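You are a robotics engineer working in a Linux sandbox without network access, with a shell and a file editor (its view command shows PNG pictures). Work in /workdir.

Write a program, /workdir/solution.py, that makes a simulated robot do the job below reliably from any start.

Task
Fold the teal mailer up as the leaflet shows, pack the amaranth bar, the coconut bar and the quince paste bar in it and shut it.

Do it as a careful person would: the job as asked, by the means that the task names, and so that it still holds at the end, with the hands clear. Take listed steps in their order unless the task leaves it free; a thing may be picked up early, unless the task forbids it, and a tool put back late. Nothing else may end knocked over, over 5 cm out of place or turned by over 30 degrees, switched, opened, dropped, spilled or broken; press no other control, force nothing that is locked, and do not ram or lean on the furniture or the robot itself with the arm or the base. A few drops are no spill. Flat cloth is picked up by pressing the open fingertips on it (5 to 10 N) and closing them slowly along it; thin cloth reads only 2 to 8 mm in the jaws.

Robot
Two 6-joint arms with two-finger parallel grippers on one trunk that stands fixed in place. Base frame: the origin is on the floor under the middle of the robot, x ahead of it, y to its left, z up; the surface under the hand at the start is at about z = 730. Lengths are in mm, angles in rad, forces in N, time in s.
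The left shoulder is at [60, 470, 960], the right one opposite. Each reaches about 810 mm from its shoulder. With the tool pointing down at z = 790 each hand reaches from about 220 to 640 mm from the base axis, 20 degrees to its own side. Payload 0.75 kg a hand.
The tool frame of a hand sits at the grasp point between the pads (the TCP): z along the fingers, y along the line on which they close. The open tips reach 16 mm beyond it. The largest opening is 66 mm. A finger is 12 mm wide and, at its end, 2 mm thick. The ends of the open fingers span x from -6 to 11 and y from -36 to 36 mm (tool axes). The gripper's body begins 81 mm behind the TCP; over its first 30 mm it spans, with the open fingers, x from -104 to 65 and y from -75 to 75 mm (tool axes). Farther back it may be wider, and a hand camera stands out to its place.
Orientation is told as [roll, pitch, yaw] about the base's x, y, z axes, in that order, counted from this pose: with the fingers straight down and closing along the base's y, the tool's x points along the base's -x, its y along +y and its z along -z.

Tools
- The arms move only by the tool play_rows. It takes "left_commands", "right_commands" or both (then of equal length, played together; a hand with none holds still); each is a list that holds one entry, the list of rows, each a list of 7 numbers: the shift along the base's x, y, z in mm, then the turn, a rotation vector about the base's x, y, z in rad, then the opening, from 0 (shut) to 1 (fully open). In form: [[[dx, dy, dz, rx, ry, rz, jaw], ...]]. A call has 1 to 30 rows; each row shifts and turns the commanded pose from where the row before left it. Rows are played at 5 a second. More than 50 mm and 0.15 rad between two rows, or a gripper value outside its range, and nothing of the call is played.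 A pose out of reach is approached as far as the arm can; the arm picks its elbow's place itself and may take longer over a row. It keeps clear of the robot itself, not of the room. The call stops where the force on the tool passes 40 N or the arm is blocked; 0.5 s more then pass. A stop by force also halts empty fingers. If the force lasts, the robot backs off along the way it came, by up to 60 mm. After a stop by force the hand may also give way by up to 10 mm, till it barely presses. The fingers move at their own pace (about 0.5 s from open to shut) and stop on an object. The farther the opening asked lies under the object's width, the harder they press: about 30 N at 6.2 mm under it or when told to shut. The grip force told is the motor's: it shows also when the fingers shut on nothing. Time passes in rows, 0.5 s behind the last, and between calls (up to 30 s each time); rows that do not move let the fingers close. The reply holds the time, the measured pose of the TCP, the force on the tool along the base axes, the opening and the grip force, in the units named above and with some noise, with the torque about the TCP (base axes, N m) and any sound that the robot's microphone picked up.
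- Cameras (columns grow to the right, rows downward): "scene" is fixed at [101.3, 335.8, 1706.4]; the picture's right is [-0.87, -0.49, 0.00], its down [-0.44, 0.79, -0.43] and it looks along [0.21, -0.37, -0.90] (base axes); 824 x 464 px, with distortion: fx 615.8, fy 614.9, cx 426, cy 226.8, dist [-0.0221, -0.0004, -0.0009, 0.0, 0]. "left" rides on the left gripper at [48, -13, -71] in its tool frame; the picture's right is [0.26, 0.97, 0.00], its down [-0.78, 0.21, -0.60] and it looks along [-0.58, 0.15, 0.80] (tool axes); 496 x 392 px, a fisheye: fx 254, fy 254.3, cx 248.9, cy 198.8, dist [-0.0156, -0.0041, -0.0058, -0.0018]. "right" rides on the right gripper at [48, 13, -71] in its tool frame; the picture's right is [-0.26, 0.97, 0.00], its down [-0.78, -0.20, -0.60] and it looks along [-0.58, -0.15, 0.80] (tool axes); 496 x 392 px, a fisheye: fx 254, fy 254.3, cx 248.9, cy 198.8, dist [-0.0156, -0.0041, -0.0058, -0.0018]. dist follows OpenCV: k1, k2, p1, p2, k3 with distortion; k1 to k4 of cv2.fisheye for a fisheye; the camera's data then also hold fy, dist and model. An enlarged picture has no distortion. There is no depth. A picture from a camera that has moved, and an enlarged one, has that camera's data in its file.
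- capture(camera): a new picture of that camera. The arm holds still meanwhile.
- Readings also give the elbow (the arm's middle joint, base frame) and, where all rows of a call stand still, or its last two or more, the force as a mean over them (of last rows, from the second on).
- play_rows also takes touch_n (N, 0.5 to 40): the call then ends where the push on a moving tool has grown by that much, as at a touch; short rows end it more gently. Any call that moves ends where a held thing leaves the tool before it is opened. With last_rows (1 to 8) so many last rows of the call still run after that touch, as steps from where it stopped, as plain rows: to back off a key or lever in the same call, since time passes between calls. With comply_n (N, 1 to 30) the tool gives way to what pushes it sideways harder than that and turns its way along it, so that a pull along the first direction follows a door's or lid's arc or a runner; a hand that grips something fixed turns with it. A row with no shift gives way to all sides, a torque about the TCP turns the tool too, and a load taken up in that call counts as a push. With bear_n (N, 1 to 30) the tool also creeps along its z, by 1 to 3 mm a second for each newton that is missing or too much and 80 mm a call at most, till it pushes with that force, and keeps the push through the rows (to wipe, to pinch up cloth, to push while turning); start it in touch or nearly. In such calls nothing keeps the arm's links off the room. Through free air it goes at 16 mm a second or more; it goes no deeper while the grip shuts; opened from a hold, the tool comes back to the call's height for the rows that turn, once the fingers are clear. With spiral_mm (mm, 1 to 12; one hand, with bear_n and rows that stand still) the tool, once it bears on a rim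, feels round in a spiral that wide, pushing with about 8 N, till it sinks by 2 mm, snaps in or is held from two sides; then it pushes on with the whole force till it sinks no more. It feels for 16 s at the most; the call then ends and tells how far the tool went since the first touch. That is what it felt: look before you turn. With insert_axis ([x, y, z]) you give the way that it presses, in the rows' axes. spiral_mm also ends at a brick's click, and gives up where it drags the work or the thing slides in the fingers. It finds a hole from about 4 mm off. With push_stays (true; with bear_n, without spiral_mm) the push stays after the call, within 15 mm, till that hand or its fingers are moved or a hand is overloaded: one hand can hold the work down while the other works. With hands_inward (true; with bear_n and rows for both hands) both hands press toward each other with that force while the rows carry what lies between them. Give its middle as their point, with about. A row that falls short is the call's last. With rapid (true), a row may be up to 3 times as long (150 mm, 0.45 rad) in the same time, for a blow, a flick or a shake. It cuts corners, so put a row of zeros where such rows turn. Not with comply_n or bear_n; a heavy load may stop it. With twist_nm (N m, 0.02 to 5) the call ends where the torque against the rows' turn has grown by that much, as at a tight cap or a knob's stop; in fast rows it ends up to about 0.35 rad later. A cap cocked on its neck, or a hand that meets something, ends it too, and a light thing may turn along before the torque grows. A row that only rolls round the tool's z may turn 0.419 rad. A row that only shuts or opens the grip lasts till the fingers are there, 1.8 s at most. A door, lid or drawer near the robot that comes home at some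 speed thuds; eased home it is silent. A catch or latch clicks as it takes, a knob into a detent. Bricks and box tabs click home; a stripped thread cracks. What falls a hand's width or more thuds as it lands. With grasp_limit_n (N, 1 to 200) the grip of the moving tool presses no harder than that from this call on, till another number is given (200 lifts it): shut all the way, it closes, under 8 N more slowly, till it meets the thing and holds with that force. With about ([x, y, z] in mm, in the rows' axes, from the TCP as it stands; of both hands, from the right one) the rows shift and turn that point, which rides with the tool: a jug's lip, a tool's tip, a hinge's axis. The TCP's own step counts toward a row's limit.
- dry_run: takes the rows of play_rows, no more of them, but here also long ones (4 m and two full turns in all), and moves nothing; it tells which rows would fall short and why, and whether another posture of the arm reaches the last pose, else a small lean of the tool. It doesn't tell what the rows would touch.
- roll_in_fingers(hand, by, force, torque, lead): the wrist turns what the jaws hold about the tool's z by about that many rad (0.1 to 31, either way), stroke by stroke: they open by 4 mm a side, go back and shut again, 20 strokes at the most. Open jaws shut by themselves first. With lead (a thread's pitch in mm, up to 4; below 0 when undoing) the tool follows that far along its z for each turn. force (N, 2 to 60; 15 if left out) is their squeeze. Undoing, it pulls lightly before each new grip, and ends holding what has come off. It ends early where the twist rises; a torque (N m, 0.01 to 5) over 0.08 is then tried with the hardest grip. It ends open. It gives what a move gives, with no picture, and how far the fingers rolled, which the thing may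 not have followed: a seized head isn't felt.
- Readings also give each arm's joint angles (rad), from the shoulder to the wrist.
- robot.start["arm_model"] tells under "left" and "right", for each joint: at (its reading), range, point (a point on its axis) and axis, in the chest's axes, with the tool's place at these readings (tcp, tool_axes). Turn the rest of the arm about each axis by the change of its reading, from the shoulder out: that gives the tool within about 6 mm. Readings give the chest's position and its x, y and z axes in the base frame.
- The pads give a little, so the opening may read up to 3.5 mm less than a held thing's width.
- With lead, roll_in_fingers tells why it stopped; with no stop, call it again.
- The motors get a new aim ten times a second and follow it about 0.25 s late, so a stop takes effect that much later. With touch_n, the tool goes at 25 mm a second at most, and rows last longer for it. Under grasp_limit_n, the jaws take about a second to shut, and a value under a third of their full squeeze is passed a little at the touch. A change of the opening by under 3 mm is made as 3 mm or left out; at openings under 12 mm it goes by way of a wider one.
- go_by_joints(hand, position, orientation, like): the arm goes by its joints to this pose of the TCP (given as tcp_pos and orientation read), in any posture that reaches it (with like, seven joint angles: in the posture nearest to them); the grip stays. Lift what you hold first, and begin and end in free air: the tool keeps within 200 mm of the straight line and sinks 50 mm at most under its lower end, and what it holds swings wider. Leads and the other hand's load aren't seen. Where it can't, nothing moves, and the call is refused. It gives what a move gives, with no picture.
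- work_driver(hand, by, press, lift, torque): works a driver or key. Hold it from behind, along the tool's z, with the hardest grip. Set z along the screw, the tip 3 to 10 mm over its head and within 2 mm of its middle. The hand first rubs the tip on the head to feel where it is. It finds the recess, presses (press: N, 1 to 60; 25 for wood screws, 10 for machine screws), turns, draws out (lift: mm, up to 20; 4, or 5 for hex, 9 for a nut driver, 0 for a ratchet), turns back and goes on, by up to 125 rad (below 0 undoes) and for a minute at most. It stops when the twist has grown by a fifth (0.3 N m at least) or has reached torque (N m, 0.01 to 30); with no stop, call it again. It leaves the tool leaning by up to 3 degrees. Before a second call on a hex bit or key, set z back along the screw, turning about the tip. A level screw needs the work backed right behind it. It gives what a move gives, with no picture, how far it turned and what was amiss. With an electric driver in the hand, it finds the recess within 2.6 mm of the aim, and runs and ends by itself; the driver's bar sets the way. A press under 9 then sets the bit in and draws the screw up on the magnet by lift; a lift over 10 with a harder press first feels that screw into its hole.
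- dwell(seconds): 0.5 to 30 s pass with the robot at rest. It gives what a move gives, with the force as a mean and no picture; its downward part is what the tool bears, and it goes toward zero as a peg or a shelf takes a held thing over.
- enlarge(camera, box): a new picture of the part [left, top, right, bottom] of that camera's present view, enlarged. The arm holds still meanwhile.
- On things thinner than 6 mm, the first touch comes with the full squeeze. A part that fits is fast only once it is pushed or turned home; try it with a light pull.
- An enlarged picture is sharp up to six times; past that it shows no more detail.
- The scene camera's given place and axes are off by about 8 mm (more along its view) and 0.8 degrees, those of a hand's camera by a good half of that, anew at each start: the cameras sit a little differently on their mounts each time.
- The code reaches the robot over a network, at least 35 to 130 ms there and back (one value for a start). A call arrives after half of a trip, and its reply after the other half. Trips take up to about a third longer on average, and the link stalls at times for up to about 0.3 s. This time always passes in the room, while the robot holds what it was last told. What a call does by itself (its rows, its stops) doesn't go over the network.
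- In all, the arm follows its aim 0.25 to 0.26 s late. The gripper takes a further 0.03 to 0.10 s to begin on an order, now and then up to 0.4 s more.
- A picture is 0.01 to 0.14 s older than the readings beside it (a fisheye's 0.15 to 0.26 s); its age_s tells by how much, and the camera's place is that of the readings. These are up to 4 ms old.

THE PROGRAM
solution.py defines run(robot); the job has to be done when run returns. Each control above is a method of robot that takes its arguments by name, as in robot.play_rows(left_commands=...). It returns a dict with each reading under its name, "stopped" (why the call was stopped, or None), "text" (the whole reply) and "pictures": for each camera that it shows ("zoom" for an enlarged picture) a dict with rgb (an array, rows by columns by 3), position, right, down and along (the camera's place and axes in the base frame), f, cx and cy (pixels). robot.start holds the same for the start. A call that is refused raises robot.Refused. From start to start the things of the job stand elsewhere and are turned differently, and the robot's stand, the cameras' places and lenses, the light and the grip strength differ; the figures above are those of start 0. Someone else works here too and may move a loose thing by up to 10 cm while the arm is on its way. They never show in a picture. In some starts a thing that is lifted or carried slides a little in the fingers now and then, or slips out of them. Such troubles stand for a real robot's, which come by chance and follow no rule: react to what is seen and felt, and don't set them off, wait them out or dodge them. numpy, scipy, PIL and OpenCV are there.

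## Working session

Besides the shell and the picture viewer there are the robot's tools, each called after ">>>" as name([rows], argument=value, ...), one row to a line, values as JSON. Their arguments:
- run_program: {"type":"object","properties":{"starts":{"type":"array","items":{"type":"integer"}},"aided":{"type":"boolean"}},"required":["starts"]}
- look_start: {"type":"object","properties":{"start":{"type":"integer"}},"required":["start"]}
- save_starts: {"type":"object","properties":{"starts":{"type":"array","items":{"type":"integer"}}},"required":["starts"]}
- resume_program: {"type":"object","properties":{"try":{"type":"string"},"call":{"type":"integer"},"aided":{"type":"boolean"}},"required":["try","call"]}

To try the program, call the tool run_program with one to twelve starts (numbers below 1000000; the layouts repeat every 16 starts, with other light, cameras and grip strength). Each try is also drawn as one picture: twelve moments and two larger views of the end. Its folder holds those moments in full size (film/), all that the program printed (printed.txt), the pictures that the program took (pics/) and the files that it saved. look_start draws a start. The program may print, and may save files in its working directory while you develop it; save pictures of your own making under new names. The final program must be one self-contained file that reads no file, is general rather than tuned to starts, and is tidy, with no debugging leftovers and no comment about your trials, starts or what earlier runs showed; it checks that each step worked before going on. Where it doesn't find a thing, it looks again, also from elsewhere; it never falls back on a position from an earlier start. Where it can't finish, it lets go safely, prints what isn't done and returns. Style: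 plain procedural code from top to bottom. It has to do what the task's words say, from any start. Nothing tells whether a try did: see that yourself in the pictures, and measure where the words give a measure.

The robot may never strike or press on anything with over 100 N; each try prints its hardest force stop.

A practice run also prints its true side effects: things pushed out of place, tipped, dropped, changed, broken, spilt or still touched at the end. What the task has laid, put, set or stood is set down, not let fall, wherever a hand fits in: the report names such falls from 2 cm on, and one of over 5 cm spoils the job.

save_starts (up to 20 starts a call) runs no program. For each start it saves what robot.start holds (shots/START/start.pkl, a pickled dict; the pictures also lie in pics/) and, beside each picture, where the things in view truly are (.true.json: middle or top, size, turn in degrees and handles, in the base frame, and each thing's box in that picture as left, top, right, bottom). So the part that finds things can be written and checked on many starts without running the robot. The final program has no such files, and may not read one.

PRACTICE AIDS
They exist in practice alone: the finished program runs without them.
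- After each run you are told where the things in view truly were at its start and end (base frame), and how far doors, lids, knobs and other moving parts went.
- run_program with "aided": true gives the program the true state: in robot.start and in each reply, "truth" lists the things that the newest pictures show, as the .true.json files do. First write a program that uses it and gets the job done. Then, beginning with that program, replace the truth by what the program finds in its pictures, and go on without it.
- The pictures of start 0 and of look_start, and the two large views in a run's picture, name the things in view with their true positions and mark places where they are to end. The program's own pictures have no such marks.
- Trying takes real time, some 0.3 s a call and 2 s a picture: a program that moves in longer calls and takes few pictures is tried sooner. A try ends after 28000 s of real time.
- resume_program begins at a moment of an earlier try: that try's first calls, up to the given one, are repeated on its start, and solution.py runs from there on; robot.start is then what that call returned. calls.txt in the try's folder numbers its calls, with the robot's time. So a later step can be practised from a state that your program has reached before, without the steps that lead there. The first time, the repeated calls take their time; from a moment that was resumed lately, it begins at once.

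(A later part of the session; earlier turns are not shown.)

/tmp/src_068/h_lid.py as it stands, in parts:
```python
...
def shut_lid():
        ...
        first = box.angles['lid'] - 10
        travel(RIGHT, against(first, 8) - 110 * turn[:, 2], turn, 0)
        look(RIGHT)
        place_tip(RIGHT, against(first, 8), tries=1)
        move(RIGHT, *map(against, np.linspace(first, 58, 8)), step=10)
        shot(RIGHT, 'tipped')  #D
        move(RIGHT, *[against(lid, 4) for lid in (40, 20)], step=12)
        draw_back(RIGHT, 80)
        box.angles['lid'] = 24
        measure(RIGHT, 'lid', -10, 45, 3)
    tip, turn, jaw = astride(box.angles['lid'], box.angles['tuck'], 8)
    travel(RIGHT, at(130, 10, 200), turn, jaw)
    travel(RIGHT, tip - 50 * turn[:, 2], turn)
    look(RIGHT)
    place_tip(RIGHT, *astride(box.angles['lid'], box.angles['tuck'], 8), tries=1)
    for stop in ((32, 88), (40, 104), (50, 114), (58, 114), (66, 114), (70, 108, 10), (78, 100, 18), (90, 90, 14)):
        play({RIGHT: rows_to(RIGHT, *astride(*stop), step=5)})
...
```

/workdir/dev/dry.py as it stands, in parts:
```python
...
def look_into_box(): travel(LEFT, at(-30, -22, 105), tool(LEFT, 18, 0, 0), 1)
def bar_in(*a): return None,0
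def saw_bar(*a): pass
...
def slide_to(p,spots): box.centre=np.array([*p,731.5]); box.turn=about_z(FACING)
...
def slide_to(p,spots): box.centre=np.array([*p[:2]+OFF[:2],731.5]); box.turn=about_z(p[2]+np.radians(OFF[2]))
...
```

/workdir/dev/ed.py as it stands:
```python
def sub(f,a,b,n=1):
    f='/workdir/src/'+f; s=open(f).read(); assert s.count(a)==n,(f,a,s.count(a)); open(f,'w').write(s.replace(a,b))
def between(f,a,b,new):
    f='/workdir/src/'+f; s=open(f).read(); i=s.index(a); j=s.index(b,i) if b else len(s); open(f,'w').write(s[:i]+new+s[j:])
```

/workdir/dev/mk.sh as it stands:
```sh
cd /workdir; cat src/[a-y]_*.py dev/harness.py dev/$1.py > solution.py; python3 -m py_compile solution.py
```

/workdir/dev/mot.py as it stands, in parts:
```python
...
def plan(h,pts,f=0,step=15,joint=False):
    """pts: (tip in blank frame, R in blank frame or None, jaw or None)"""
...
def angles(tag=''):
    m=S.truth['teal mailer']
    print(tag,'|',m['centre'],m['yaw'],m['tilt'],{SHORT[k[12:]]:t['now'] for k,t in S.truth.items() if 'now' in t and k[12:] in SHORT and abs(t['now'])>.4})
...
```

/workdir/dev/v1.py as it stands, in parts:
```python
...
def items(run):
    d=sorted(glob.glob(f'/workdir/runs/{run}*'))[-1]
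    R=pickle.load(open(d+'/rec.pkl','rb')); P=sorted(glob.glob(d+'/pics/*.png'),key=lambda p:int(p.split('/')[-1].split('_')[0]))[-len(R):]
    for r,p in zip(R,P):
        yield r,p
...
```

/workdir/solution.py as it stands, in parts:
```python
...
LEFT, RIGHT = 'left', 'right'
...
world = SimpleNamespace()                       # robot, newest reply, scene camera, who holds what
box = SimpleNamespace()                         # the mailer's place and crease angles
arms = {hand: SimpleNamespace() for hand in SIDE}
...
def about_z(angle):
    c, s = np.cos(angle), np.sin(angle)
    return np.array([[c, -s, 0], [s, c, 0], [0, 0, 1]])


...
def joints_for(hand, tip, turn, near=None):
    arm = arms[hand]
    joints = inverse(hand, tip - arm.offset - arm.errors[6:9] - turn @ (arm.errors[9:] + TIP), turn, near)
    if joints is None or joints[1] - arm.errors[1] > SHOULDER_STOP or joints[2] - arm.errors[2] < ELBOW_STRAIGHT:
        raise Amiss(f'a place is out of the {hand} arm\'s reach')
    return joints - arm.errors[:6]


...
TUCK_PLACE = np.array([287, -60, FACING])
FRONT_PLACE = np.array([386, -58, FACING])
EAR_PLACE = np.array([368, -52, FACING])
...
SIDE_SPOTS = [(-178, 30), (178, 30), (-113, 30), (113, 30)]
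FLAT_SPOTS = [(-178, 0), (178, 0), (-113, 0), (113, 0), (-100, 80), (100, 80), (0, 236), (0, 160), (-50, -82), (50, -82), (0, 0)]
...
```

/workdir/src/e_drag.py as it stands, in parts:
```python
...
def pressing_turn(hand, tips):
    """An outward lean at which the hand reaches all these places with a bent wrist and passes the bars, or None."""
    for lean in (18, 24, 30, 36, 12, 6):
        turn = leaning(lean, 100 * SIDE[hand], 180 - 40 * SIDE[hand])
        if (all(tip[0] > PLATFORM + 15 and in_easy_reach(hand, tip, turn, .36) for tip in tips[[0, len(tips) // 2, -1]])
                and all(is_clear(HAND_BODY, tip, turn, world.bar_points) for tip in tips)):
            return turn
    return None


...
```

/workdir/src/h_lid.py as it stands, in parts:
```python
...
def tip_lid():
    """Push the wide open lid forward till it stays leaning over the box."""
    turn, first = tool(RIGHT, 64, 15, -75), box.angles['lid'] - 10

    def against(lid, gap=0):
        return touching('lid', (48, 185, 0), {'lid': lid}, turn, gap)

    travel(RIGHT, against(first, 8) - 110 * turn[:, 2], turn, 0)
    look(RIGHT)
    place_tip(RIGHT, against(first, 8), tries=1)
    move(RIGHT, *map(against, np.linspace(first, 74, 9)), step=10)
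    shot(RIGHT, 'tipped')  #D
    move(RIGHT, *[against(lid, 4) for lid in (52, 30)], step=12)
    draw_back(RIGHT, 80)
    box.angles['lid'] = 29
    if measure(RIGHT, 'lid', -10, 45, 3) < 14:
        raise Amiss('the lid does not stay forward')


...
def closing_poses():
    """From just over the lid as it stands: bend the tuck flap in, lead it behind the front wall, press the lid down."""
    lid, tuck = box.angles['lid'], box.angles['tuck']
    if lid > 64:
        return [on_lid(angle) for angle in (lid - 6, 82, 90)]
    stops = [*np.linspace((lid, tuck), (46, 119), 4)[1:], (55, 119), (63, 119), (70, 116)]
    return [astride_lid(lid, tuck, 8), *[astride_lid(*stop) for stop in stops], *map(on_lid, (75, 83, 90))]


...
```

```bash
cd /workdir; python3 - <<'E'
exec(open('/workdir/dev/ed.py').read())
s=open('/workdir/src/h_lid.py').read()
if '(72, 82, 90)' in s: sub('h_lid.py','map(on_lid, (72, 82, 90))','map(on_lid, (75, 83, 90))')
s=open('/workdir/src/h_lid.py').read()
if "box.angles['lid'] = 24" in s: sub('h_lid.py',"box.angles['lid'] = 24","box.angles['lid'] = 29")
if "for lid in (50, 26)]" in s: sub('h_lid.py',"for lid in (50, 26)]","for lid in (52, 30)]")
E
sh dev/mk.sh g1; S=17 python3 dev/dry.py | grep '!!'
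cat > /tmp/t3.py <<'E'
# offline: do drag plans exist for all layouts?
import os,sys,pickle
os.makedirs('/tmp/dry_start15',exist_ok=True); os.chdir('/tmp/dry_start15')
exec(open('/workdir/solution.py').read())
np.set_printoptions(precision=2)
L=[(243,-29,-93),(412,-172,-144),(337,-115,-56),(349,-111,-68),(347,-99,-66),(339,-106,-55),(335,-59,-71),(331,-114,-60),(353,-95,-106),(394,-193,-84),(424,-62,160),(365,-45,-114),(313,-87,-76),(391,-138,-117),(438,-93,-130),(295,-44,-120)]
for h,a in arms.items(): a.errors,a.offset=np.zeros(12),np.zeros(3)
world.bar_points=np.zeros((0,3)); log=[]
def drag(plan):
    log.append('/'.join('%.0f q5=%.2f'%(np.degrees(np.arccos(-t[2,2])),min(joints_for(h,p,t)[4] for p in w)) for h,(w,t) in plan.items())+' d%.0f'%np.linalg.norm(plan[LEFT][0][0]-plan[RIGHT][0][0]))
def stand_aside(): pass
def find_again(*a): pass
def tell(*a): pass
for i,(x,y,yaw) in enumerate(L):
    box.centre=np.array([x,y,731.5]); box.turn=about_z(np.radians(yaw)); log.clear()
    try:
        slide_to(TUCK_PLACE,FLAT_SPOTS); log.append('|'); slide_to(FRONT_PLACE,SIDE_SPOTS); log.append('|'); slide_to(EAR_PLACE,SIDE_SPOTS)
    except Amiss as e: log.append('!!'+str(e))
    print(i,*log,sep='; ')
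E
python3 /tmp/t3.py
```

```text
0; 18 q5=0.46/36 q5=0.39 d200; |; 18 q5=0.38/30 q5=0.41 d356; |; 18 q5=0.52/18 q5=0.46 d356
1; 24 q5=0.50/18 q5=0.83 d322; 12 q5=0.43/18 q5=0.86 d296; |; 18 q5=0.36/30 q5=0.40 d356; |; 18 q5=0.52/18 q5=0.46 d356
2; 18 q5=0.59/30 q5=0.42 d289; 12 q5=0.45/30 q5=0.40 d356; |; 18 q5=0.37/30 q5=0.41 d356; |; 18 q5=0.52/18 q5=0.46 d356
3; 12 q5=0.44/30 q5=0.40 d356; |; 18 q5=0.36/30 q5=0.40 d356; |; 18 q5=0.52/18 q5=0.46 d356
4; 18 q5=0.41/30 q5=0.40 d291; |; 18 q5=0.36/30 q5=0.40 d356; |; 18 q5=0.52/18 q5=0.46 d356
5; 18 q5=0.58/30 q5=0.42 d289; 12 q5=0.45/30 q5=0.40 d356; |; 18 q5=0.37/30 q5=0.41 d356; |; 18 q5=0.52/18 q5=0.46 d356
6; 12 q5=0.44/30 q5=0.40 d356; |; 18 q5=0.37/30 q5=0.41 d356; |; 18 q5=0.52/18 q5=0.46 d356
7; 18 q5=0.60/30 q5=0.42 d289; 12 q5=0.45/30 q5=0.40 d356; |; 18 q5=0.37/30 q5=0.41 d356; |; 18 q5=0.52/18 q5=0.46 d356
8; 36 q5=0.36/30 q5=0.40 d356; |; 18 q5=0.36/30 q5=0.40 d356; |; 18 q5=0.52/18 q5=0.46 d356
9; 12 q5=0.42/30 q5=0.39 d356; 36 q5=0.37/30 q5=0.39 d356; |; 18 q5=0.37/30 q5=0.41 d356; |; 18 q5=0.52/18 q5=0.46 d356
10; 24 q5=0.45/18 q5=0.36 d322; 18 q5=0.44/18 q5=0.67 d262; 12 q5=0.45/30 q5=0.40 d356; |; 18 q5=0.37/30 q5=0.41 d356; |; 18 q5=0.52/18 q5=0.46 d356
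11; 36 q5=0.37/30 q5=0.37 d356; |; 18 q5=0.37/30 q5=0.41 d356; |; 18 q5=0.52/18 q5=0.46 d356
12; 18 q5=0.41/30 q5=0.40 d291; |; 18 q5=0.37/30 q5=0.40 d356; |; 18 q5=0.52/18 q5=0.46 d356
13; 36 q5=0.36/30 q5=0.40 d356; |; 36 q5=0.38/30 q5=0.40 d356; |; 18 q5=0.52/18 q5=0.46 d356
14; 30 q5=0.47/30 q5=0.40 d356; 36 q5=0.36/30 q5=0.40 d356; |; 18 q5=0.36/30 q5=0.40 d356; |; 18 q5=0.52/18 q5=0.46 d356
15; 12 q5=0.48/18 q5=0.74 d296; 12 q5=0.45/30 q5=0.40 d356; |; 18 q5=0.37/30 q5=0.41 d356; |; 18 q5=0.52/18 q5=0.46 d356Traceback (most recent call last):
  File "/workdir/dev/dry.py", line 69, in <module>
    try: step(*a)
         ~~~~^^^^
  File "<string>", line 1963, in pack_bar
  File "<string>", line 1698, in seek_bars
  File "<string>", line 767, in hand_view
TypeError: 'int' object is not subscriptable
```

```bash
cd /workdir; sed -i 's/for lean in (18, 24, 30, 36, 12, 6):/for lean in (18, 12, 6, 24, 30, 36):/' src/e_drag.py; sed -i 's/^def bar_in(\*a): return None,0/def bar_in(*a): return None,0\ndef seek_bars(n): return {},[]/' dev/dry.py; sh dev/mk.sh g1; S=17 python3 dev/dry.py | grep '!!'; python3 /tmp/t3.py
```

```text
0; 18 q5=0.46/12 q5=0.47 d200; |; 18 q5=0.38/12 q5=0.36 d356; |; 18 q5=0.52/18 q5=0.46 d356
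1; 24 q5=0.50/18 q5=0.83 d322; 12 q5=0.43/18 q5=0.86 d296; |; 18 q5=0.36/6 q5=0.45 d356; |; 18 q5=0.52/18 q5=0.46 d356
2; 18 q5=0.59/6 q5=0.38 d289; 12 q5=0.45/6 q5=0.38 d356; |; 18 q5=0.37/6 q5=0.46 d356; |; 18 q5=0.52/18 q5=0.46 d356
3; 12 q5=0.44/6 q5=0.40 d356; |; 18 q5=0.36/6 q5=0.45 d356; |; 18 q5=0.52/18 q5=0.46 d356
4; 18 q5=0.41/6 q5=0.40 d291; |; 18 q5=0.36/6 q5=0.45 d356; |; 18 q5=0.52/18 q5=0.46 d356
5; 18 q5=0.58/6 q5=0.38 d289; 12 q5=0.45/6 q5=0.38 d356; |; 18 q5=0.37/6 q5=0.46 d356; |; 18 q5=0.52/18 q5=0.46 d356
6; 12 q5=0.44/6 q5=0.40 d356; |; 18 q5=0.37/6 q5=0.45 d356; |; 18 q5=0.52/18 q5=0.46 d356
7; 18 q5=0.60/6 q5=0.38 d289; 12 q5=0.45/6 q5=0.38 d356; |; 18 q5=0.37/6 q5=0.46 d356; |; 18 q5=0.52/18 q5=0.46 d356
8; 12 q5=0.44/6 q5=0.39 d356; |; 18 q5=0.36/6 q5=0.45 d356; |; 18 q5=0.52/18 q5=0.46 d356
9; 12 q5=0.42/6 q5=0.40 d356; 12 q5=0.42/6 q5=0.40 d356; |; 18 q5=0.37/6 q5=0.45 d356; |; 18 q5=0.52/18 q5=0.46 d356
10; 24 q5=0.45/18 q5=0.36 d322; 18 q5=0.44/18 q5=0.67 d262; 12 q5=0.45/6 q5=0.37 d356; |; 18 q5=0.37/6 q5=0.46 d356; |; 18 q5=0.52/18 q5=0.46 d356
11; 12 q5=0.44/6 q5=0.39 d356; |; 18 q5=0.37/6 q5=0.44 d356; |; 18 q5=0.52/18 q5=0.46 d356
12; 18 q5=0.41/6 q5=0.40 d291; |; 18 q5=0.37/6 q5=0.45 d356; |; 18 q5=0.52/18 q5=0.46 d356
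13; 12 q5=0.43/6 q5=0.38 d356; |; 12 q5=0.48/6 q5=0.45 d356; |; 18 q5=0.52/18 q5=0.46 d356
14; 30 q5=0.47/6 q5=0.40 d356; 12 q5=0.44/6 q5=0.39 d356; |; 18 q5=0.36/6 q5=0.45 d356; |; 18 q5=0.52/18 q5=0.46 d356
15; 12 q5=0.48/18 q5=0.74 d296; 12 q5=0.45/6 q5=0.38 d356; |; 18 q5=0.37/6 q5=0.46 d356; |; 18 q5=0.52/18 q5=0.46 d356
```

>>> run_program(starts=[82,83,84,86,88,90,91,93,94,95,105,156], aided=true)

```text
start 82: the program ran to its end; ended at 1256 s after 644 calls; force stops 0; side effects: none; picture: runs/071_start82/film.png
truly, at the start (base frame, mm): teal mailer middle [337.0, -115.0, 731.0], turned -56.0 degrees; amaranth bar middle [429.0, 137.0, 738.0], turned 8.0 degrees; teal mailer inside top [340.0, -113.0, 733.0], turned -56.0 degrees; coconut bar middle [301.0, 150.0, 738.0], turned 9.0 degrees; quince paste bar middle [605.0, 141.0, 738.0], turned -95.0 degrees; teal mailer back wall middle [404.0, -70.0, 731.0], turned to -0.0 degrees (shut 90.0, open 0.0); teal mailer front wall middle [270.0, -160.0, 731.0], turned to 0.0 degrees (shut 90.0, open 0.0); teal mailer left outer wall middle [274.0, -21.0, 731.0], turned to -0.0 degrees (shut 90.0, open 0.0); teal mailer left back ear middle [345.0, 14.0, 731.0], turned to 0.0 degrees (shut 90.0, open 0.0); teal mailer right outer wall middle [400.0, -209.0, 731.0], turned to -0.0 degrees (shut 90.0, open 0.0); teal mailer left front ear middle [213.0, -74.0, 731.0], turned to -0.0 degrees (shut 90.0, open 0.0); teal mailer right back ear middle [460.0, -156.0, 731.0], turned to 0.0 degrees (shut 90.0, open 0.0); teal mailer left wall top middle [255.0, 6.0, 731.0], turned to -0.0 degrees (shut 90.0, open 0.0); teal mailer right front ear middle [328.0, -244.0, 731.0], turned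 to -0.0 degrees (shut 90.0, open 0.0); teal mailer lid middle [470.0, -25.0, 731.0], turned to -0.0 degrees (shut 90.0, open 0.0); teal mailer right wall top middle [418.0, -236.0, 731.0], turned to -0.0 degrees (shut 90.0, open 0.0)
truly, at the end (base frame, mm): teal mailer middle [376.0, -35.0, 731.0], turned -89.0 degrees; amaranth bar middle [371.0, -36.0, 741.0], turned -89.0 degrees; teal mailer inside top [380.0, -34.0, 733.0], turned -89.0 degrees; coconut bar middle [373.0, -34.0, 757.0], turned -89.0 degrees; quince paste bar middle [374.0, -36.0, 773.0], turned -89.0 degrees; folded t-shirt middle [383.0, -435.0, 761.0], turned -89.0 degrees; folded t-shirt middle [375.0, -443.0, 740.0], turned -91.0 degrees; teal mailer right wall top middle [377.0, -115.0, 791.0], turned to 81.1 degrees (shut 90.0, open 0.0); teal mailer left wall top middle [374.0, 46.0, 790.0], turned to 91.9 degrees (shut 90.0, open 0.0); teal mailer right outer wall middle [377.0, -118.0, 761.0], turned to 89.6 degrees (shut 90.0, open 0.0); teal mailer right front ear middle [348.0, -115.0, 760.0], turned to 89.4 degrees (shut 90.0, open 0.0); teal mailer right inner wall middle [377.0, -111.0, 763.0], turned to 98.2 degrees (shut 90.0, open 0.0); teal mailer right lid wing middle [378.0, -103.0, 767.0], turned to 98.1 degrees (shut 90.0, open 0.0); teal mailer left outer wall middle [374.0, 49.0, 761.0], turned to 89.5 degrees (shut 90.0, open 0.0); teal mailer right back ear middle [405.0, -114.0, 759.0], turned to 89.5 degrees (shut 90.0, open 0.0); teal mailer left front ear middle [345.0, 45.0, 760.0], turned to 89.4 degrees (shut 90.0, open 0.0)
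truly, parts that move: teal mailer back wall turns from 90 (shut) to 0 (open) degrees: -0 at the start, -0 to 94.6 on the way, 91.2 at the end; teal mailer front wall turns from 90 (shut) to 0 (open) degrees: 0 at the start, 0 to 140.4 on the way, 89.2 at the end; teal mailer left outer wall turns from 90 (shut) to 0 (open) degrees: -0 at the start, -0 to 90.5 on the way, 89.5 at the end; teal mailer left back ear turns from 90 (shut) to 0 (open) degrees: 0 at the start, -7.4 to 153.3 on the way, 89.5 at the end; teal mailer right outer wall turns from 90 (shut) to 0 (open) degrees: -0 at the start, -0 to 90.4 on the way, 89.6 at the end; teal mailer left front ear turns from 90 (shut) to 0 (open) degrees: -0 at the start, -11.7 to 151.5 on the way, 89.4 at the end; teal mailer right back ear turns from 90 (shut) to 0 (open) degrees: 0 at the start, -1.2 to 145.6 on the way, 89.5 at the end; teal mailer left wall top turns from 90 (shut) to 0 (open) degrees: -0 at the start, -0.1 to 93.1 on the way, 91.9 at the end

start 83: the program ran to its end; ended at 1158 s after 569 calls; force stops 0; side effects: none; picture: runs/071_start83/film.png
truly, at the start (base frame, mm): teal mailer middle [348.0, -111.0, 731.0], turned -68.0 degrees; amaranth bar middle [469.0, 162.0, 738.0], turned -83.0 degrees; teal mailer inside top [352.0, -110.0, 733.0], turned -68.0 degrees; coconut bar middle [371.0, 143.0, 738.0], turned 134.0 degrees; quince paste bar middle [570.0, 153.0, 738.0], turned 21.0 degrees; teal mailer right outer wall middle [391.0, -216.0, 731.0], turned to -0.0 degrees (shut 90.0, open 0.0); teal mailer right back ear middle [461.0, -176.0, 731.0], turned to 0.0 degrees (shut 90.0, open 0.0); teal mailer back wall middle [424.0, -80.0, 731.0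], turned to -0.0 degrees (shut 90.0, open 0.0); teal mailer right wall top middle [404.0, -246.0, 731.0], turned to -0.0 degrees (shut 90.0, open 0.0); teal mailer right front ear middle [314.0, -236.0, 731.0], turned to -0.0 degrees (shut 90.0, open 0.0); teal mailer front wall middle [274.0, -142.0, 731.0], turned to 0.0 degrees (shut 90.0, open 0.0); teal mailer right inner wall middle [416.0, -276.0, 731.0], turned to -0.0 degrees (shut 90.0, open 0.0); teal mailer right lid wing middle [533.0, -137.0, 731.0], turned to 0.0 degrees (shut 90.0, open 0.0); teal mailer lid middle [497.0, -50.0, 731.0], turned to -0.0 degrees (shut 90.0, open 0.0); teal mailer left lid wing middle [462.0, 36.0, 731.0], turned to 0.0 degrees (shut 90.0, open 0.0); teal mailer left outer wall middle [306.0, -6.0, 731.0], turned to -0.0 degrees (shut 90.0, open 0.0)
truly, at the end (base frame, mm): teal mailer middle [379.0, -33.0, 731.0], turned -89.0 degrees; amaranth bar middle [375.0, -29.0, 741.0], turned -89.0 degrees; teal mailer inside top [383.0, -33.0, 733.0], turned -89.0 degrees; coconut bar middle [375.0, -31.0, 757.0], turned 91.0 degrees; quince paste bar middle [377.0, -31.0, 773.0], turned -89.0 degrees; folded t-shirt middle [383.0, -435.0, 761.0], turned -89.0 degrees; folded t-shirt middle [375.0, -443.0, 740.0], turned -91.0 degrees; teal mailer right wall top middle [380.0, -114.0, 791.0], turned to 82.6 degrees (shut 90.0, open 0.0); teal mailer left wall top middle [378.0, 47.0, 791.0], turned to 89.7 degrees (shut 90.0, open 0.0); teal mailer right outer wall middle [380.0, -117.0, 761.0], turned to 89.6 degrees (shut 90.0, open 0.0); teal mailer right front ear middle [351.0, -114.0, 760.0], turned to 89.4 degrees (shut 90.0, open 0.0); teal mailer right inner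 wall middle [380.0, -110.0, 763.0], turned to 96.6 degrees (shut 90.0, open 0.0); teal mailer left outer wall middle [378.0, 50.0, 761.0], turned to 89.5 degrees (shut 90.0, open 0.0); teal mailer right lid wing middle [381.0, -103.0, 767.0], turned to 95.0 degrees (shut 90.0, open 0.0); teal mailer left front ear middle [348.0, 46.0, 760.0], turned to 89.4 degrees (shut 90.0, open 0.0); teal mailer right back ear middle [408.0, -113.0, 759.0], turned to 89.5 degrees (shut 90.0, open 0.0)
truly, parts that move: teal mailer right outer wall turns from 90 (shut) to 0 (open) degrees: -0 at the start, -0 to 90.4 on the way, 89.6 at the end; teal mailer right back ear turns from 90 (shut) to 0 (open) degrees: 0 at the start, -1.2 to 150.2 on the way, 89.5 at the end; teal mailer back wall turns from 90 (shut) to 0 (open) degrees: -0 at the start, -0 to 94.4 on the way, 91.2 at the end; teal mailer right wall top turns from 90 (shut) to 0 (open) degrees: -0 at the start, -0.5 to 98.3 on the way, 82.6 at the end; teal mailer right front ear turns from 90 (shut) to 0 (open) degrees: -0 at the start, -8.9 to 147.7 on the way, 89.4 at the end; teal mailer front wall turns from 90 (shut) to 0 (open) degrees: 0 at the start, 0 to 139.1 on the way, 89.2 at the end; teal mailer right inner wall turns from 90 (shut) to 0 (open) degrees: -0 at the start, -0 to 109 on the way, 96.6 at the end; teal mailer right lid wing turns from 90 (shut) to 0 (open) degrees: 0 at the start, 0 to 159 on the way, 95 at the end

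start 84: the program ran to its end; ended at 1251 s after 622 calls; force stops 0; side effects: none; picture: runs/071_start84/film.png
truly, at the start (base frame, mm): teal mailer middle [347.0, -99.0, 731.0], turned -66.0 degrees; amaranth bar middle [437.0, 149.0, 738.0], turned -96.0 degrees; teal mailer inside top [350.0, -97.0, 733.0], turned -66.0 degrees; coconut bar middle [350.0, 193.0, 738.0], turned 164.0 degrees; quince paste bar middle [604.0, 192.0, 738.0], turned -162.0 degrees; teal mailer front wall middle [273.0, -131.0, 731.0], turned to 0.0 degrees (shut 90.0, open 0.0); teal mailer left inner wall middle [275.0, 64.0, 731.0], turned to -0.0 degrees (shut 90.0, open 0.0); teal mailer back wall middle [421.0, -66.0, 731.0], turned to -0.0 degrees (shut 90.0, open 0.0); teal mailer right outer wall middle [392.0, -202.0, 731.0], turned to -0.0 degrees (shut 90.0, open 0.0); teal mailer right front ear middle [315.0, -225.0, 731.0], turned to -0.0 degrees (shut 90.0, open 0.0); teal mailer left wall top middle [288.0, 35.0, 731.0], turned to -0.0 degrees (shut 90.0, open 0.0); teal mailer left outer wall middle [301.0, 5.0, 731.0], turned to -0.0 degrees (shut 90.0, open 0.0); teal mailer left front ear middle [233.0, -37.0, 731.0], turned to -0.0 degrees (shut 90.0, open 0.0); teal mailer left back ear middle [378.0, 27.0, 731.0], turned to 0.0 degrees (shut 90.0, open 0.0); teal mailer right back ear middle [461.0, -160.0, 731.0], turned to 0.0 degrees (shut 90.0, open 0.0); teal mailer right wall top middle [406.0, -232.0, 731.0], turned to -0.0 degrees (shut 90.0, open 0.0)
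truly, at the end (base frame, mm): teal mailer middle [376.0, -38.0, 731.0], turned -90.0 degrees; amaranth bar middle [373.0, -37.0, 773.0], turned -90.0 degrees; teal mailer inside top [380.0, -38.0, 733.0], turned -90.0 degrees; coconut bar middle [371.0, -41.0, 741.0], turned 90.0 degrees; quince paste bar middle [371.0, -38.0, 757.0], turned 90.0 degrees; folded t-shirt middle [383.0, -435.0, 761.0], turned -89.0 degrees; folded t-shirt middle [375.0, -443.0, 740.0], turned -91.0 degrees; teal mailer right wall top middle [376.0, -118.0, 791.0], turned to 82.4 degrees (shut 90.0, open 0.0); teal mailer left wall top middle [376.0, 42.0, 791.0], turned to 80.7 degrees (shut 90.0, open 0.0); teal mailer right outer wall middle [376.0, -122.0, 761.0], turned to 89.6 degrees (shut 90.0, open 0.0); teal mailer right front ear middle [347.0, -118.0, 760.0], turned to 89.4 degrees (shut 90.0, open 0.0); teal mailer right inner wall middle [376.0, -115.0, 763.0], turned to 96.8 degrees (shut 90.0, open 0.0); teal mailer right lid wing middle [377.0, -107.0, 767.0], turned to 99.0 degrees (shut 90.0, open 0.0); teal mailer left outer wall middle [376.0, 45.0, 761.0], turned to 89.6 degrees (shut 90.0, open 0.0); teal mailer right back ear middle [404.0, -118.0, 759.0], turned to 89.5 degrees (shut 90.0, open 0.0); teal mailer left front ear middle [346.0, 42.0, 760.0], turned to 89.5 degrees (shut 90.0, open 0.0)
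truly, parts that move: teal mailer front wall turns from 90 (shut) to 0 (open) degrees: 0 at the start, 0 to 139.6 on the way, 89.2 at the end; teal mailer left inner wall turns from 90 (shut) to 0 (open) degrees: -0 at the start, -0 to 109.1 on the way, 98.5 at the end; teal mailer back wall turns from 90 (shut) to 0 (open) degrees: -0 at the start, -0 to 94.3 on the way, 91.2 at the end; teal mailer right outer wall turns from 90 (shut) to 0 (open) degrees: -0 at the start, -0 to 90.4 on the way, 89.6 at the end; teal mailer right front ear turns from 90 (shut) to 0 (open) degrees: -0 at the start, -9.9 to 139 on the way, 89.4 at the end; teal mailer left wall top turns from 90 (shut) to 0 (open) degrees: -0 at the start, -0.1 to 92.8 on the way, 80.7 at the end; teal mailer left outer wall turns from 90 (shut) to 0 (open) degrees: -0 at the start, -0 to 90.5 on the way, 89.6 at the end; teal mailer left front ear turns from 90 (shut) to 0 (open) degrees: -0 at the start, -9.9 to 151.1 on the way, 89.5 at the end

start 86: the program ran to its end; ended at 1334 s after 663 calls; force stops 0; side effects: gift ate broken; picture: runs/071_start86/film.png
truly, at the start (base frame, mm): teal mailer middle [335.0, -59.0, 731.0], turned -71.0 degrees; amaranth bar middle [461.0, 186.0, 738.0], turned 88.0 degrees; teal mailer inside top [339.0, -57.0, 733.0], turned -71.0 degrees; coconut bar middle [308.0, 216.0, 738.0], turned -100.0 degrees; quince paste bar middle [589.0, 168.0, 738.0], turned 136.0 degrees; teal mailer front wall middle [259.0, -85.0, 731.0], turned to 0.0 degrees (shut 90.0, open 0.0); teal mailer left front ear middle [227.0, 12.0, 731.0], turned to -0.0 degrees (shut 90.0, open 0.0); teal mailer left outer wall middle [299.0, 48.0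, 731.0], turned to -0.0 degrees (shut 90.0, open 0.0); teal mailer right front ear middle [294.0, -181.0, 731.0], turned to -0.0 degrees (shut 90.0, open 0.0); teal mailer back wall middle [412.0, -32.0, 731.0], turned to -0.0 degrees (shut 90.0, open 0.0); teal mailer right outer wall middle [372.0, -166.0, 731.0], turned to -0.0 degrees (shut 90.0, open 0.0); teal mailer left wall top middle [288.0, 79.0, 731.0], turned to -0.0 degrees (shut 90.0, open 0.0); teal mailer left back ear middle [377.0, 64.0, 731.0], turned to 0.0 degrees (shut 90.0, open 0.0); teal mailer right wall top middle [383.0, -197.0, 731.0], turned to -0.0 degrees (shut 90.0, open 0.0); teal mailer left inner wall middle [278.0, 109.0, 731.0], turned to -0.0 degrees (shut 90.0, open 0.0); teal mailer right back ear middle [444.0, -130.0, 731.0], turned to 0.0 degrees (shut 90.0, open 0.0)
truly, at the end (base frame, mm): teal mailer middle [382.0, -34.0, 731.0], turned -90.0 degrees; amaranth bar middle [381.0, -31.0, 753.0], turned 90.0 degrees; teal mailer inside top [386.0, -34.0, 733.0], turned -90.0 degrees; coconut bar middle [381.0, -33.0, 769.0], turned -88.0 degrees; quince paste bar middle [384.0, -32.0, 739.0], turned 90.0 degrees; folded t-shirt middle [383.0, -385.0, 761.0], turned -89.0 degrees; folded t-shirt middle [375.0, -393.0, 740.0], turned -91.0 degrees; teal mailer right wall top middle [382.0, -114.0, 791.0], turned to 83.8 degrees (shut 90.0, open 0.0); teal mailer left wall top middle [383.0, 46.0, 791.0], turned to 84.1 degrees (shut 90.0, open 0.0); teal mailer right outer wall middle [382.0, -118.0, 761.0], turned to 89.6 degrees (shut 90.0, open 0.0); teal mailer right front ear middle [353.0, -114.0, 760.0], turned to 89.4 degrees (shut 90.0, open 0.0); teal mailer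 right inner wall middle [382.0, -111.0, 763.0], turned to 95.5 degrees (shut 90.0, open 0.0); teal mailer right lid wing middle [383.0, -104.0, 767.0], turned to 95.9 degrees (shut 90.0, open 0.0); teal mailer right back ear middle [410.0, -114.0, 759.0], turned to 89.5 degrees (shut 90.0, open 0.0); teal mailer left outer wall middle [383.0, 49.0, 761.0], turned to 89.6 degrees (shut 90.0, open 0.0); teal mailer left front ear middle [353.0, 46.0, 760.0], turned to 89.4 degrees (shut 90.0, open 0.0)
truly, parts that move: teal mailer front wall turns from 90 (shut) to 0 (open) degrees: 0 at the start, 0 to 140.2 on the way, 89.2 at the end; teal mailer left front ear turns from 90 (shut) to 0 (open) degrees: -0 at the start, -11.2 to 146.5 on the way, 89.4 at the end; teal mailer left outer wall turns from 90 (shut) to 0 (open) degrees: -0 at the start, -0 to 90.5 on the way, 89.6 at the end; teal mailer right front ear turns from 90 (shut) to 0 (open) degrees: -0 at the start, -11.2 to 154.4 on the way, 89.4 at the end; teal mailer back wall turns from 90 (shut) to 0 (open) degrees: -0 at the start, -0 to 93.7 on the way, 91.2 at the end; teal mailer right outer wall turns from 90 (shut) to 0 (open) degrees: -0 at the start, -0 to 90.5 on the way, 89.6 at the end; teal mailer left wall top turns from 90 (shut) to 0 (open) degrees: -0 at the start, -0.1 to 93.4 on the way, 84.1 at the end; teal mailer left back ear turns from 90 (shut) to 0 (open) degrees: 0 at the start, -7.7 to 153 on the way, 90.1 at the end
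pack the first bar: the quince paste bar is not in the fingers
pack the first bar: the amaranth bar is not in the fingers

start 88: the program ran to its end; ended at 1212 s after 591 calls; force stops 4, the hardest at 40 N; side effects: gift box front is still touched; gift box right inner is still touched; picture: runs/071_start88/film.png
truly, at the start (base frame, mm): teal mailer middle [353.0, -95.0, 731.0], turned -106.0 degrees; amaranth bar middle [435.0, 161.0, 738.0], turned -10.0 degrees; teal mailer inside top [357.0, -96.0, 733.0], turned -106.0 degrees; coconut bar middle [302.0, 189.0, 738.0], turned 3.0 degrees; quince paste bar middle [572.0, 83.0, 738.0], turned -107.0 degrees; teal mailer front wall middle [276.0, -74.0, 731.0], turned to 0.0 degrees (shut 90.0, open 0.0); teal mailer left inner wall middle [401.0, 76.0, 731.0], turned to -0.0 degrees (shut 90.0, open 0.0); teal mailer left front ear middle [304.0, 25.0, 731.0], turned to -0.0 degrees (shut 90.0, open 0.0); teal mailer right front ear middle [249.0, -173.0, 731.0], turned to -0.0 degrees (shut 90.0, open 0.0); teal mailer left wall top middle [393.0, 45.0, 731.0], turned to -0.0 degrees (shut 90.0, open 0.0); teal mailer left outer wall middle [384.0, 14.0, 731.0], turned to -0.0 degrees (shut 90.0, open 0.0); teal mailer right outer wall middle [323.0, -204.0, 731.0], turned to -0.0 degrees (shut 90.0, open 0.0); teal mailer back wall middle [432.0, -117.0, 731.0], turned to -0.0 degrees (shut 90.0, open 0.0); teal mailer right wall top middle [314.0, -236.0, 731.0], turned to -0.0 degrees (shut 90.0, open 0.0); teal mailer left back ear middle [458.0, -18.0, 731.0], turned to 0.0 degrees (shut 90.0, open 0.0); teal mailer right back ear middle [403.0, -215.0, 731.0], turned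 to 0.0 degrees (shut 90.0, open 0.0)
truly, at the end (base frame, mm): teal mailer middle [377.0, 52.0, 731.0], turned -92.0 degrees; amaranth bar middle [468.0, 177.0, 738.0], turned -90.0 degrees; teal mailer inside top [381.0, 52.0, 733.0], turned -92.0 degrees; coconut bar middle [652.0, 206.0, 738.0], turned 0.0 degrees; quince paste bar middle [545.0, 203.0, 738.0], turned 1.0 degrees; teal mailer right inner wall middle [374.0, -42.0, 787.0], turned to 70.9 degrees (shut 90.0, open 0.0); teal mailer right front ear middle [343.0, -19.0, 760.0], turned to 111.0 degrees (shut 90.0, open 0.0); teal mailer front wall middle [325.0, 54.0, 761.0], turned to 88.1 degrees (shut 90.0, open 0.0); teal mailer left front ear middle [350.0, 133.0, 760.0], turned to 89.4 degrees (shut 90.0, open 0.0); teal mailer right wall top middle [373.0, -70.0, 779.0], turned to 51.0 degrees (shut 90.0, open 0.0); teal mailer right outer wall middle [373.0, -51.0, 754.0], turned to 48.0 degrees (shut 90.0, open 0.0); teal mailer left wall top middle [380.0, 132.0, 791.0], turned to 81.0 degrees (shut 90.0, open 0.0); teal mailer left inner wall middle [380.0, 128.0, 763.0], turned to 98.2 degrees (shut 90.0, open 0.0); teal mailer left outer wall middle [380.0, 135.0, 761.0], turned to 89.6 degrees (shut 90.0, open 0.0); teal mailer right back ear middle [406.0, -20.0, 760.0], turned to 112.8 degrees (shut 90.0, open 0.0); teal mailer right lid wing middle [427.0, -44.0, 841.0], turned to 0.1 degrees (shut 90.0, open 0.0)
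truly, parts that move: teal mailer front wall turns from 90 (shut) to 0 (open) degrees: 0 at the start, 0 to 139 on the way, 88.1 at the end; teal mailer left inner wall turns from 90 (shut) to 0 (open) degrees: -0 at the start, -0 to 108.7 on the way, 98.2 at the end; teal mailer left front ear turns from 90 (shut) to 0 (open) degrees: -0 at the start, -8.8 to 142.5 on the way, 89.4 at the end; teal mailer right front ear turns from 90 (shut) to 0 (open) degrees: -0 at the start, -8.8 to 154.4 on the way, 111 at the end; teal mailer left wall top turns from 90 (shut) to 0 (open) degrees: -0 at the start, -1.5 to 90.3 on the way, 81 at the end; teal mailer left outer wall turns from 90 (shut) to 0 (open) degrees: -0 at the start, -0 to 90.5 on the way, 89.6 at the end; teal mailer right outer wall turns from 90 (shut) to 0 (open) degrees: -0 at the start, -0.1 to 90.5 on the way, 48 at the end; teal mailer back wall turns from 90 (shut) to 0 (open) degrees: -0 at the start, -0 to 94.1 on the way, 89.5 at the end
roll the right side over: the right wall has sprung open
roll the right side over: a move was cut short (stopped in row 3 (right hand): the force on the tool passed its limit at 40 N (the readings are from after the stop); the commanded pose is now the measured one)
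roll the right side over: a move was cut short (stopped in row 3 (right hand): the force on the tool passed its limit at 40 N (the readings are from after the stop); the commanded pose is now the measured one)
roll the right side over: a move was cut short (stopped in row 3 (right hand): the force on the tool passed its limit at 40 N (the readings are from after the stop); the commanded pose is now the measured one)
roll the right side over: a move was cut short (stopped in row 3 (right hand): the force on the tool passed its limit at 40 N (the readings are from after the stop); the commanded pose is now the measured one)

start 90: the program ran to its end; ended at 1204 s after 590 calls; force stops 4, the hardest at 40 N; side effects: gift box front is still touched; gift box right inner is still touched; picture: runs/071_start90/film.png
truly, at the start (base frame, mm): teal mailer middle [424.0, -62.0, 731.0], turned 160.0 degrees; amaranth bar middle [550.0, 112.0, 738.0], turned -71.0 degrees; teal mailer inside top [423.0, -66.0, 733.0], turned 160.0 degrees; coconut bar middle [402.0, 129.0, 738.0], turned 141.0 degrees; quince paste bar middle [631.0, 82.0, 738.0], turned 107.0 degrees; teal mailer right back ear middle [301.0, -102.0, 731.0], turned to 0.0 degrees (shut 90.0, open 0.0); teal mailer right lid wing middle [281.0, -181.0, 731.0], turned to 0.0 degrees (shut 90.0, open 0.0); teal mailer back wall middle [397.0, -139.0, 731.0], turned to -0.0 degrees (shut 90.0, open 0.0); teal mailer lid middle [369.0, -213.0, 731.0], turned to -0.0 degrees (shut 90.0, open 0.0); teal mailer right outer wall middle [318.0, -23.0, 731.0], turned to -0.0 degrees (shut 90.0, open 0.0); teal mailer right wall top middle [288.0, -12.0, 731.0], turned to -0.0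 degrees (shut 90.0, open 0.0); teal mailer tuck flap middle [343.0, -284.0, 731.0], turned to -0.0 degrees (shut 90.0, open 0.0); teal mailer right inner wall middle [258.0, -1.0, 731.0], turned to -0.0 degrees (shut 90.0, open 0.0); teal mailer right front ear middle [356.0, 48.0, 731.0], turned to -0.0 degrees (shut 90.0, open 0.0); teal mailer left lid wing middle [457.0, -245.0, 731.0], turned to 0.0 degrees (shut 90.0, open 0.0); teal mailer left back ear middle [493.0, -172.0, 731.0], turned to 0.0 degrees (shut 90.0, open 0.0)
truly, at the end (base frame, mm): teal mailer middle [370.0, 55.0, 731.0], turned -89.0 degrees; amaranth bar middle [628.0, 82.0, 754.0], turned -72.0 degrees; teal mailer inside top [374.0, 55.0, 733.0], turned -89.0 degrees; coconut bar middle [486.0, 150.0, 738.0], turned -179.0 degrees; quince paste bar middle [630.0, 82.0, 738.0], turned 107.0 degrees; teal mailer right inner wall middle [372.0, -31.0, 789.0], turned to 70.7 degrees (shut 90.0, open 0.0); teal mailer right front ear middle [337.0, -11.0, 760.0], turned to 128.0 degrees (shut 90.0, open 0.0); teal mailer right wall top middle [372.0, -60.0, 784.0], turned to 49.3 degrees (shut 90.0, open 0.0); teal mailer front wall middle [318.0, 54.0, 761.0], turned to 88.3 degrees (shut 90.0, open 0.0); teal mailer left front ear middle [339.0, 135.0, 760.0], turned to 89.4 degrees (shut 90.0, open 0.0); teal mailer right outer wall middle [372.0, -45.0, 756.0], turned to 55.9 degrees (shut 90.0, open 0.0); teal mailer left wall top middle [368.0, 135.0, 791.0], turned to 86.3 degrees (shut 90.0, open 0.0); teal mailer left inner wall middle [368.0, 132.0, 762.0], turned to 93.0 degrees (shut 90.0, open 0.0); teal mailer left outer wall middle [368.0, 139.0, 761.0], turned to 89.5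 degrees (shut 90.0, open 0.0); teal mailer right back ear middle [406.0, -9.0, 760.0], turned to 133.1 degrees (shut 90.0, open 0.0); teal mailer right lid wing middle [425.0, -37.0, 841.0], turned to 0.1 degrees (shut 90.0, open 0.0)
truly, parts that move: teal mailer right back ear turns from 90 (shut) to 0 (open) degrees: 0 at the start, -1.2 to 145.1 on the way, 133.1 at the end; teal mailer right lid wing turns from 90 (shut) to 0 (open) degrees: 0 at the start, 0 to 0.2 on the way, 0.1 at the end; teal mailer back wall turns from 90 (shut) to 0 (open) degrees: -0 at the start, -0 to 94.2 on the way, 89.6 at the end; teal mailer lid turns from 90 (shut) to 0 (open) degrees: -0 at the start, -16.6 to 23.9 on the way, -1.2 at the end; teal mailer right outer wall turns from 90 (shut) to 0 (open) degrees: -0 at the start, -0.1 to 90.5 on the way, 55.9 at the end; teal mailer right wall top turns from 90 (shut) to 0 (open) degrees: -0 at the start, -1.4 to 71.3 on the way, 49.3 at the end; teal mailer tuck flap turns from 90 (shut) to 0 (open) degrees: -0 at the start, -0 to 139.4 on the way, 74.5 at the end; teal mailer right inner wall turns from 90 (shut) to 0 (open) degrees: -0 at the start, -0 to 134.2 on the way, 70.7 at the end
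roll the right side over: the right wall has sprung open
roll the right side over: a move was cut short (stopped in row 3 (right hand): the force on the tool passed its limit at 40 N (the readings are from after the stop); the commanded pose is now the measured one)
roll the right side over: a move was cut short (stopped in row 3 (right hand): the force on the tool passed its limit at 40 N (the readings are from after the stop); the commanded pose is now the measured one)
roll the right side over: a move was cut short (stopped in row 3 (right hand): the force on the tool passed its limit at 40 N (the readings are from after the stop); the commanded pose is now the measured one)
roll the right side over: a move was cut short (stopped in row 3 (right hand): the force on the tool passed its limit at 40 N (the readings are from after the stop); the commanded pose is now the measured one)

start 91: the program ran to its end; ended at 1430 s after 704 calls; force stops 0; side effects: none; picture: runs/071_start91/film.png
truly, at the start (base frame, mm): teal mailer middle [365.0, -45.0, 731.0], turned -114.0 degrees; amaranth bar middle [546.0, 122.0, 738.0], turned -85.0 degrees; teal mailer inside top [369.0, -46.0, 733.0], turned -114.0 degrees; coconut bar middle [341.0, 176.0, 738.0], turned -9.0 degrees; quince paste bar middle [637.0, 127.0, 738.0], turned 133.0 degrees; teal mailer left inner wall middle [439.0, 117.0, 731.0], turned to -0.0 degrees (shut 90.0, open 0.0); teal mailer left front ear middle [335.0, 81.0, 731.0], turned to -0.0 degrees (shut 90.0, open 0.0); teal mailer left wall top middle [426.0, 88.0, 731.0], turned to -0.0 degrees (shut 90.0, open 0.0); teal mailer left outer wall middle [412.0, 58.0, 731.0], turned to -0.0 degrees (shut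 90.0, open 0.0); teal mailer right outer wall middle [319.0, -148.0, 731.0], turned to -0.0 degrees (shut 90.0, open 0.0); teal mailer right wall top middle [305.0, -178.0, 731.0], turned to -0.0 degrees (shut 90.0, open 0.0); teal mailer right back ear middle [395.0, -171.0, 731.0], turned to 0.0 degrees (shut 90.0, open 0.0); teal mailer right front ear middle [250.0, -105.0, 731.0], turned to -0.0 degrees (shut 90.0, open 0.0); teal mailer back wall middle [439.0, -78.0, 731.0], turned to -0.0 degrees (shut 90.0, open 0.0); teal mailer right inner wall middle [292.0, -207.0, 731.0], turned to -0.0 degrees (shut 90.0, open 0.0); teal mailer front wall middle [292.0, -11.0, 731.0], turned to 0.0 degrees (shut 90.0, open 0.0)
truly, at the end (base frame, mm): teal mailer middle [376.0, -39.0, 731.0], turned -90.0 degrees; amaranth bar middle [378.0, -41.0, 757.0], turned -89.0 degrees; teal mailer inside top [380.0, -39.0, 733.0], turned -90.0 degrees; coconut bar middle [375.0, -40.0, 741.0], turned -90.0 degrees; quince paste bar middle [379.0, -39.0, 773.0], turned 92.0 degrees; folded t-shirt middle [433.0, -435.0, 761.0], turned -89.0 degrees; teal mailer right wall top middle [376.0, -119.0, 791.0], turned to 85.4 degrees (shut 90.0, open 0.0); folded t-shirt middle [425.0, -443.0, 740.0], turned -91.0 degrees; teal mailer right outer wall middle [376.0, -122.0, 761.0], turned to 89.5 degrees (shut 90.0, open 0.0); teal mailer right front ear middle [347.0, -119.0, 760.0], turned to 89.4 degrees (shut 90.0, open 0.0); teal mailer right inner wall middle [376.0, -115.0, 762.0], turned to 93.8 degrees (shut 90.0, open 0.0); teal mailer right lid wing middle [377.0, -108.0, 767.0], turned to 97.2 degrees (shut 90.0, open 0.0); teal mailer left wall top middle [377.0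, 41.0, 790.0], turned to 94.6 degrees (shut 90.0, open 0.0); teal mailer left outer wall middle [377.0, 45.0, 761.0], turned to 89.6 degrees (shut 90.0, open 0.0); teal mailer left front ear middle [347.0, 41.0, 760.0], turned to 89.4 degrees (shut 90.0, open 0.0); teal mailer left lid wing middle [378.0, 33.0, 767.0], turned to 89.0 degrees (shut 90.0, open 0.0)
truly, parts that move: teal mailer left inner wall turns from 90 (shut) to 0 (open) degrees: -0 at the start, -0 to 110.1 on the way, 84.7 at the end; teal mailer left front ear turns from 90 (shut) to 0 (open) degrees: -0 at the start, -10 to 143.4 on the way, 89.4 at the end; teal mailer left wall top turns from 90 (shut) to 0 (open) degrees: -0 at the start, -0.1 to 94.9 on the way, 94.6 at the end; teal mailer left outer wall turns from 90 (shut) to 0 (open) degrees: -0 at the start, -0 to 90.5 on the way, 89.6 at the end; teal mailer right outer wall turns from 90 (shut) to 0 (open) degrees: -0 at the start, -0 to 90.4 on the way, 89.5 at the end; teal mailer right wall top turns from 90 (shut) to 0 (open) degrees: -0 at the start, -0.1 to 98.5 on the way, 85.4 at the end; teal mailer right back ear turns from 90 (shut) to 0 (open) degrees: 0 at the start, -1.2 to 147.6 on the way, 89.4 at the end; teal mailer right front ear turns from 90 (shut) to 0 (open) degrees: -0 at the start, -10 to 149.6 on the way, 89.4 at the end
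shut the lid: the right camera does not see the mailer as it should lie
shut the lid: the right camera does not see the mailer as it should lie

start 93: the program ran to its end; ended at 1250 s after 638 calls; force stops 0; side effects: none; picture: runs/071_start93/film.png
truly, at the start (base frame, mm): teal mailer middle [391.0, -138.0, 731.0], turned -117.0 degrees; amaranth bar middle [449.0, 93.0, 738.0], turned 7.0 degrees; teal mailer inside top [394.0, -140.0, 733.0], turned -117.0 degrees; coconut bar middle [302.0, 123.0, 738.0], turned -92.0 degrees; quince paste bar middle [443.0, 161.0, 738.0], turned -13.0 degrees; teal mailer back wall middle [463.0, -175.0, 731.0], turned to -0.0 degrees (shut 90.0, open 0.0); teal mailer right outer wall middle [340.0, -239.0, 731.0], turned to -0.0 degrees (shut 90.0, open 0.0); teal mailer front wall middle [319.0, -102.0, 731.0], turned to 0.0 degrees (shut 90.0, open 0.0); teal mailer right back ear middle [415.0, -266.0, 731.0], turned to 0.0 degrees (shut 90.0, open 0.0); teal mailer right front ear middle [274.0, -194.0, 731.0], turned to -0.0 degrees (shut 90.0, open 0.0); teal mailer right wall top middle [325.0, -269.0, 731.0], turned to -0.0 degrees (shut 90.0, open 0.0); teal mailer left outer wall middle [442.0, -38.0, 731.0], turned to -0.0 degrees (shut 90.0, open 0.0); teal mailer left back ear middle [508.0, -83.0, 731.0], turned to 0.0 degrees (shut 90.0, open 0.0); teal mailer right inner wall middle [310.0, -297.0, 731.0], turned to -0.0 degrees (shut 90.0, open 0.0); teal mailer left front ear middle [366.0, -11.0, 731.0], turned to -0.0 degrees (shut 90.0, open 0.0); teal mailer lid middle [534.0, -211.0, 731.0], turned to -0.0 degrees (shut 90.0, open 0.0)
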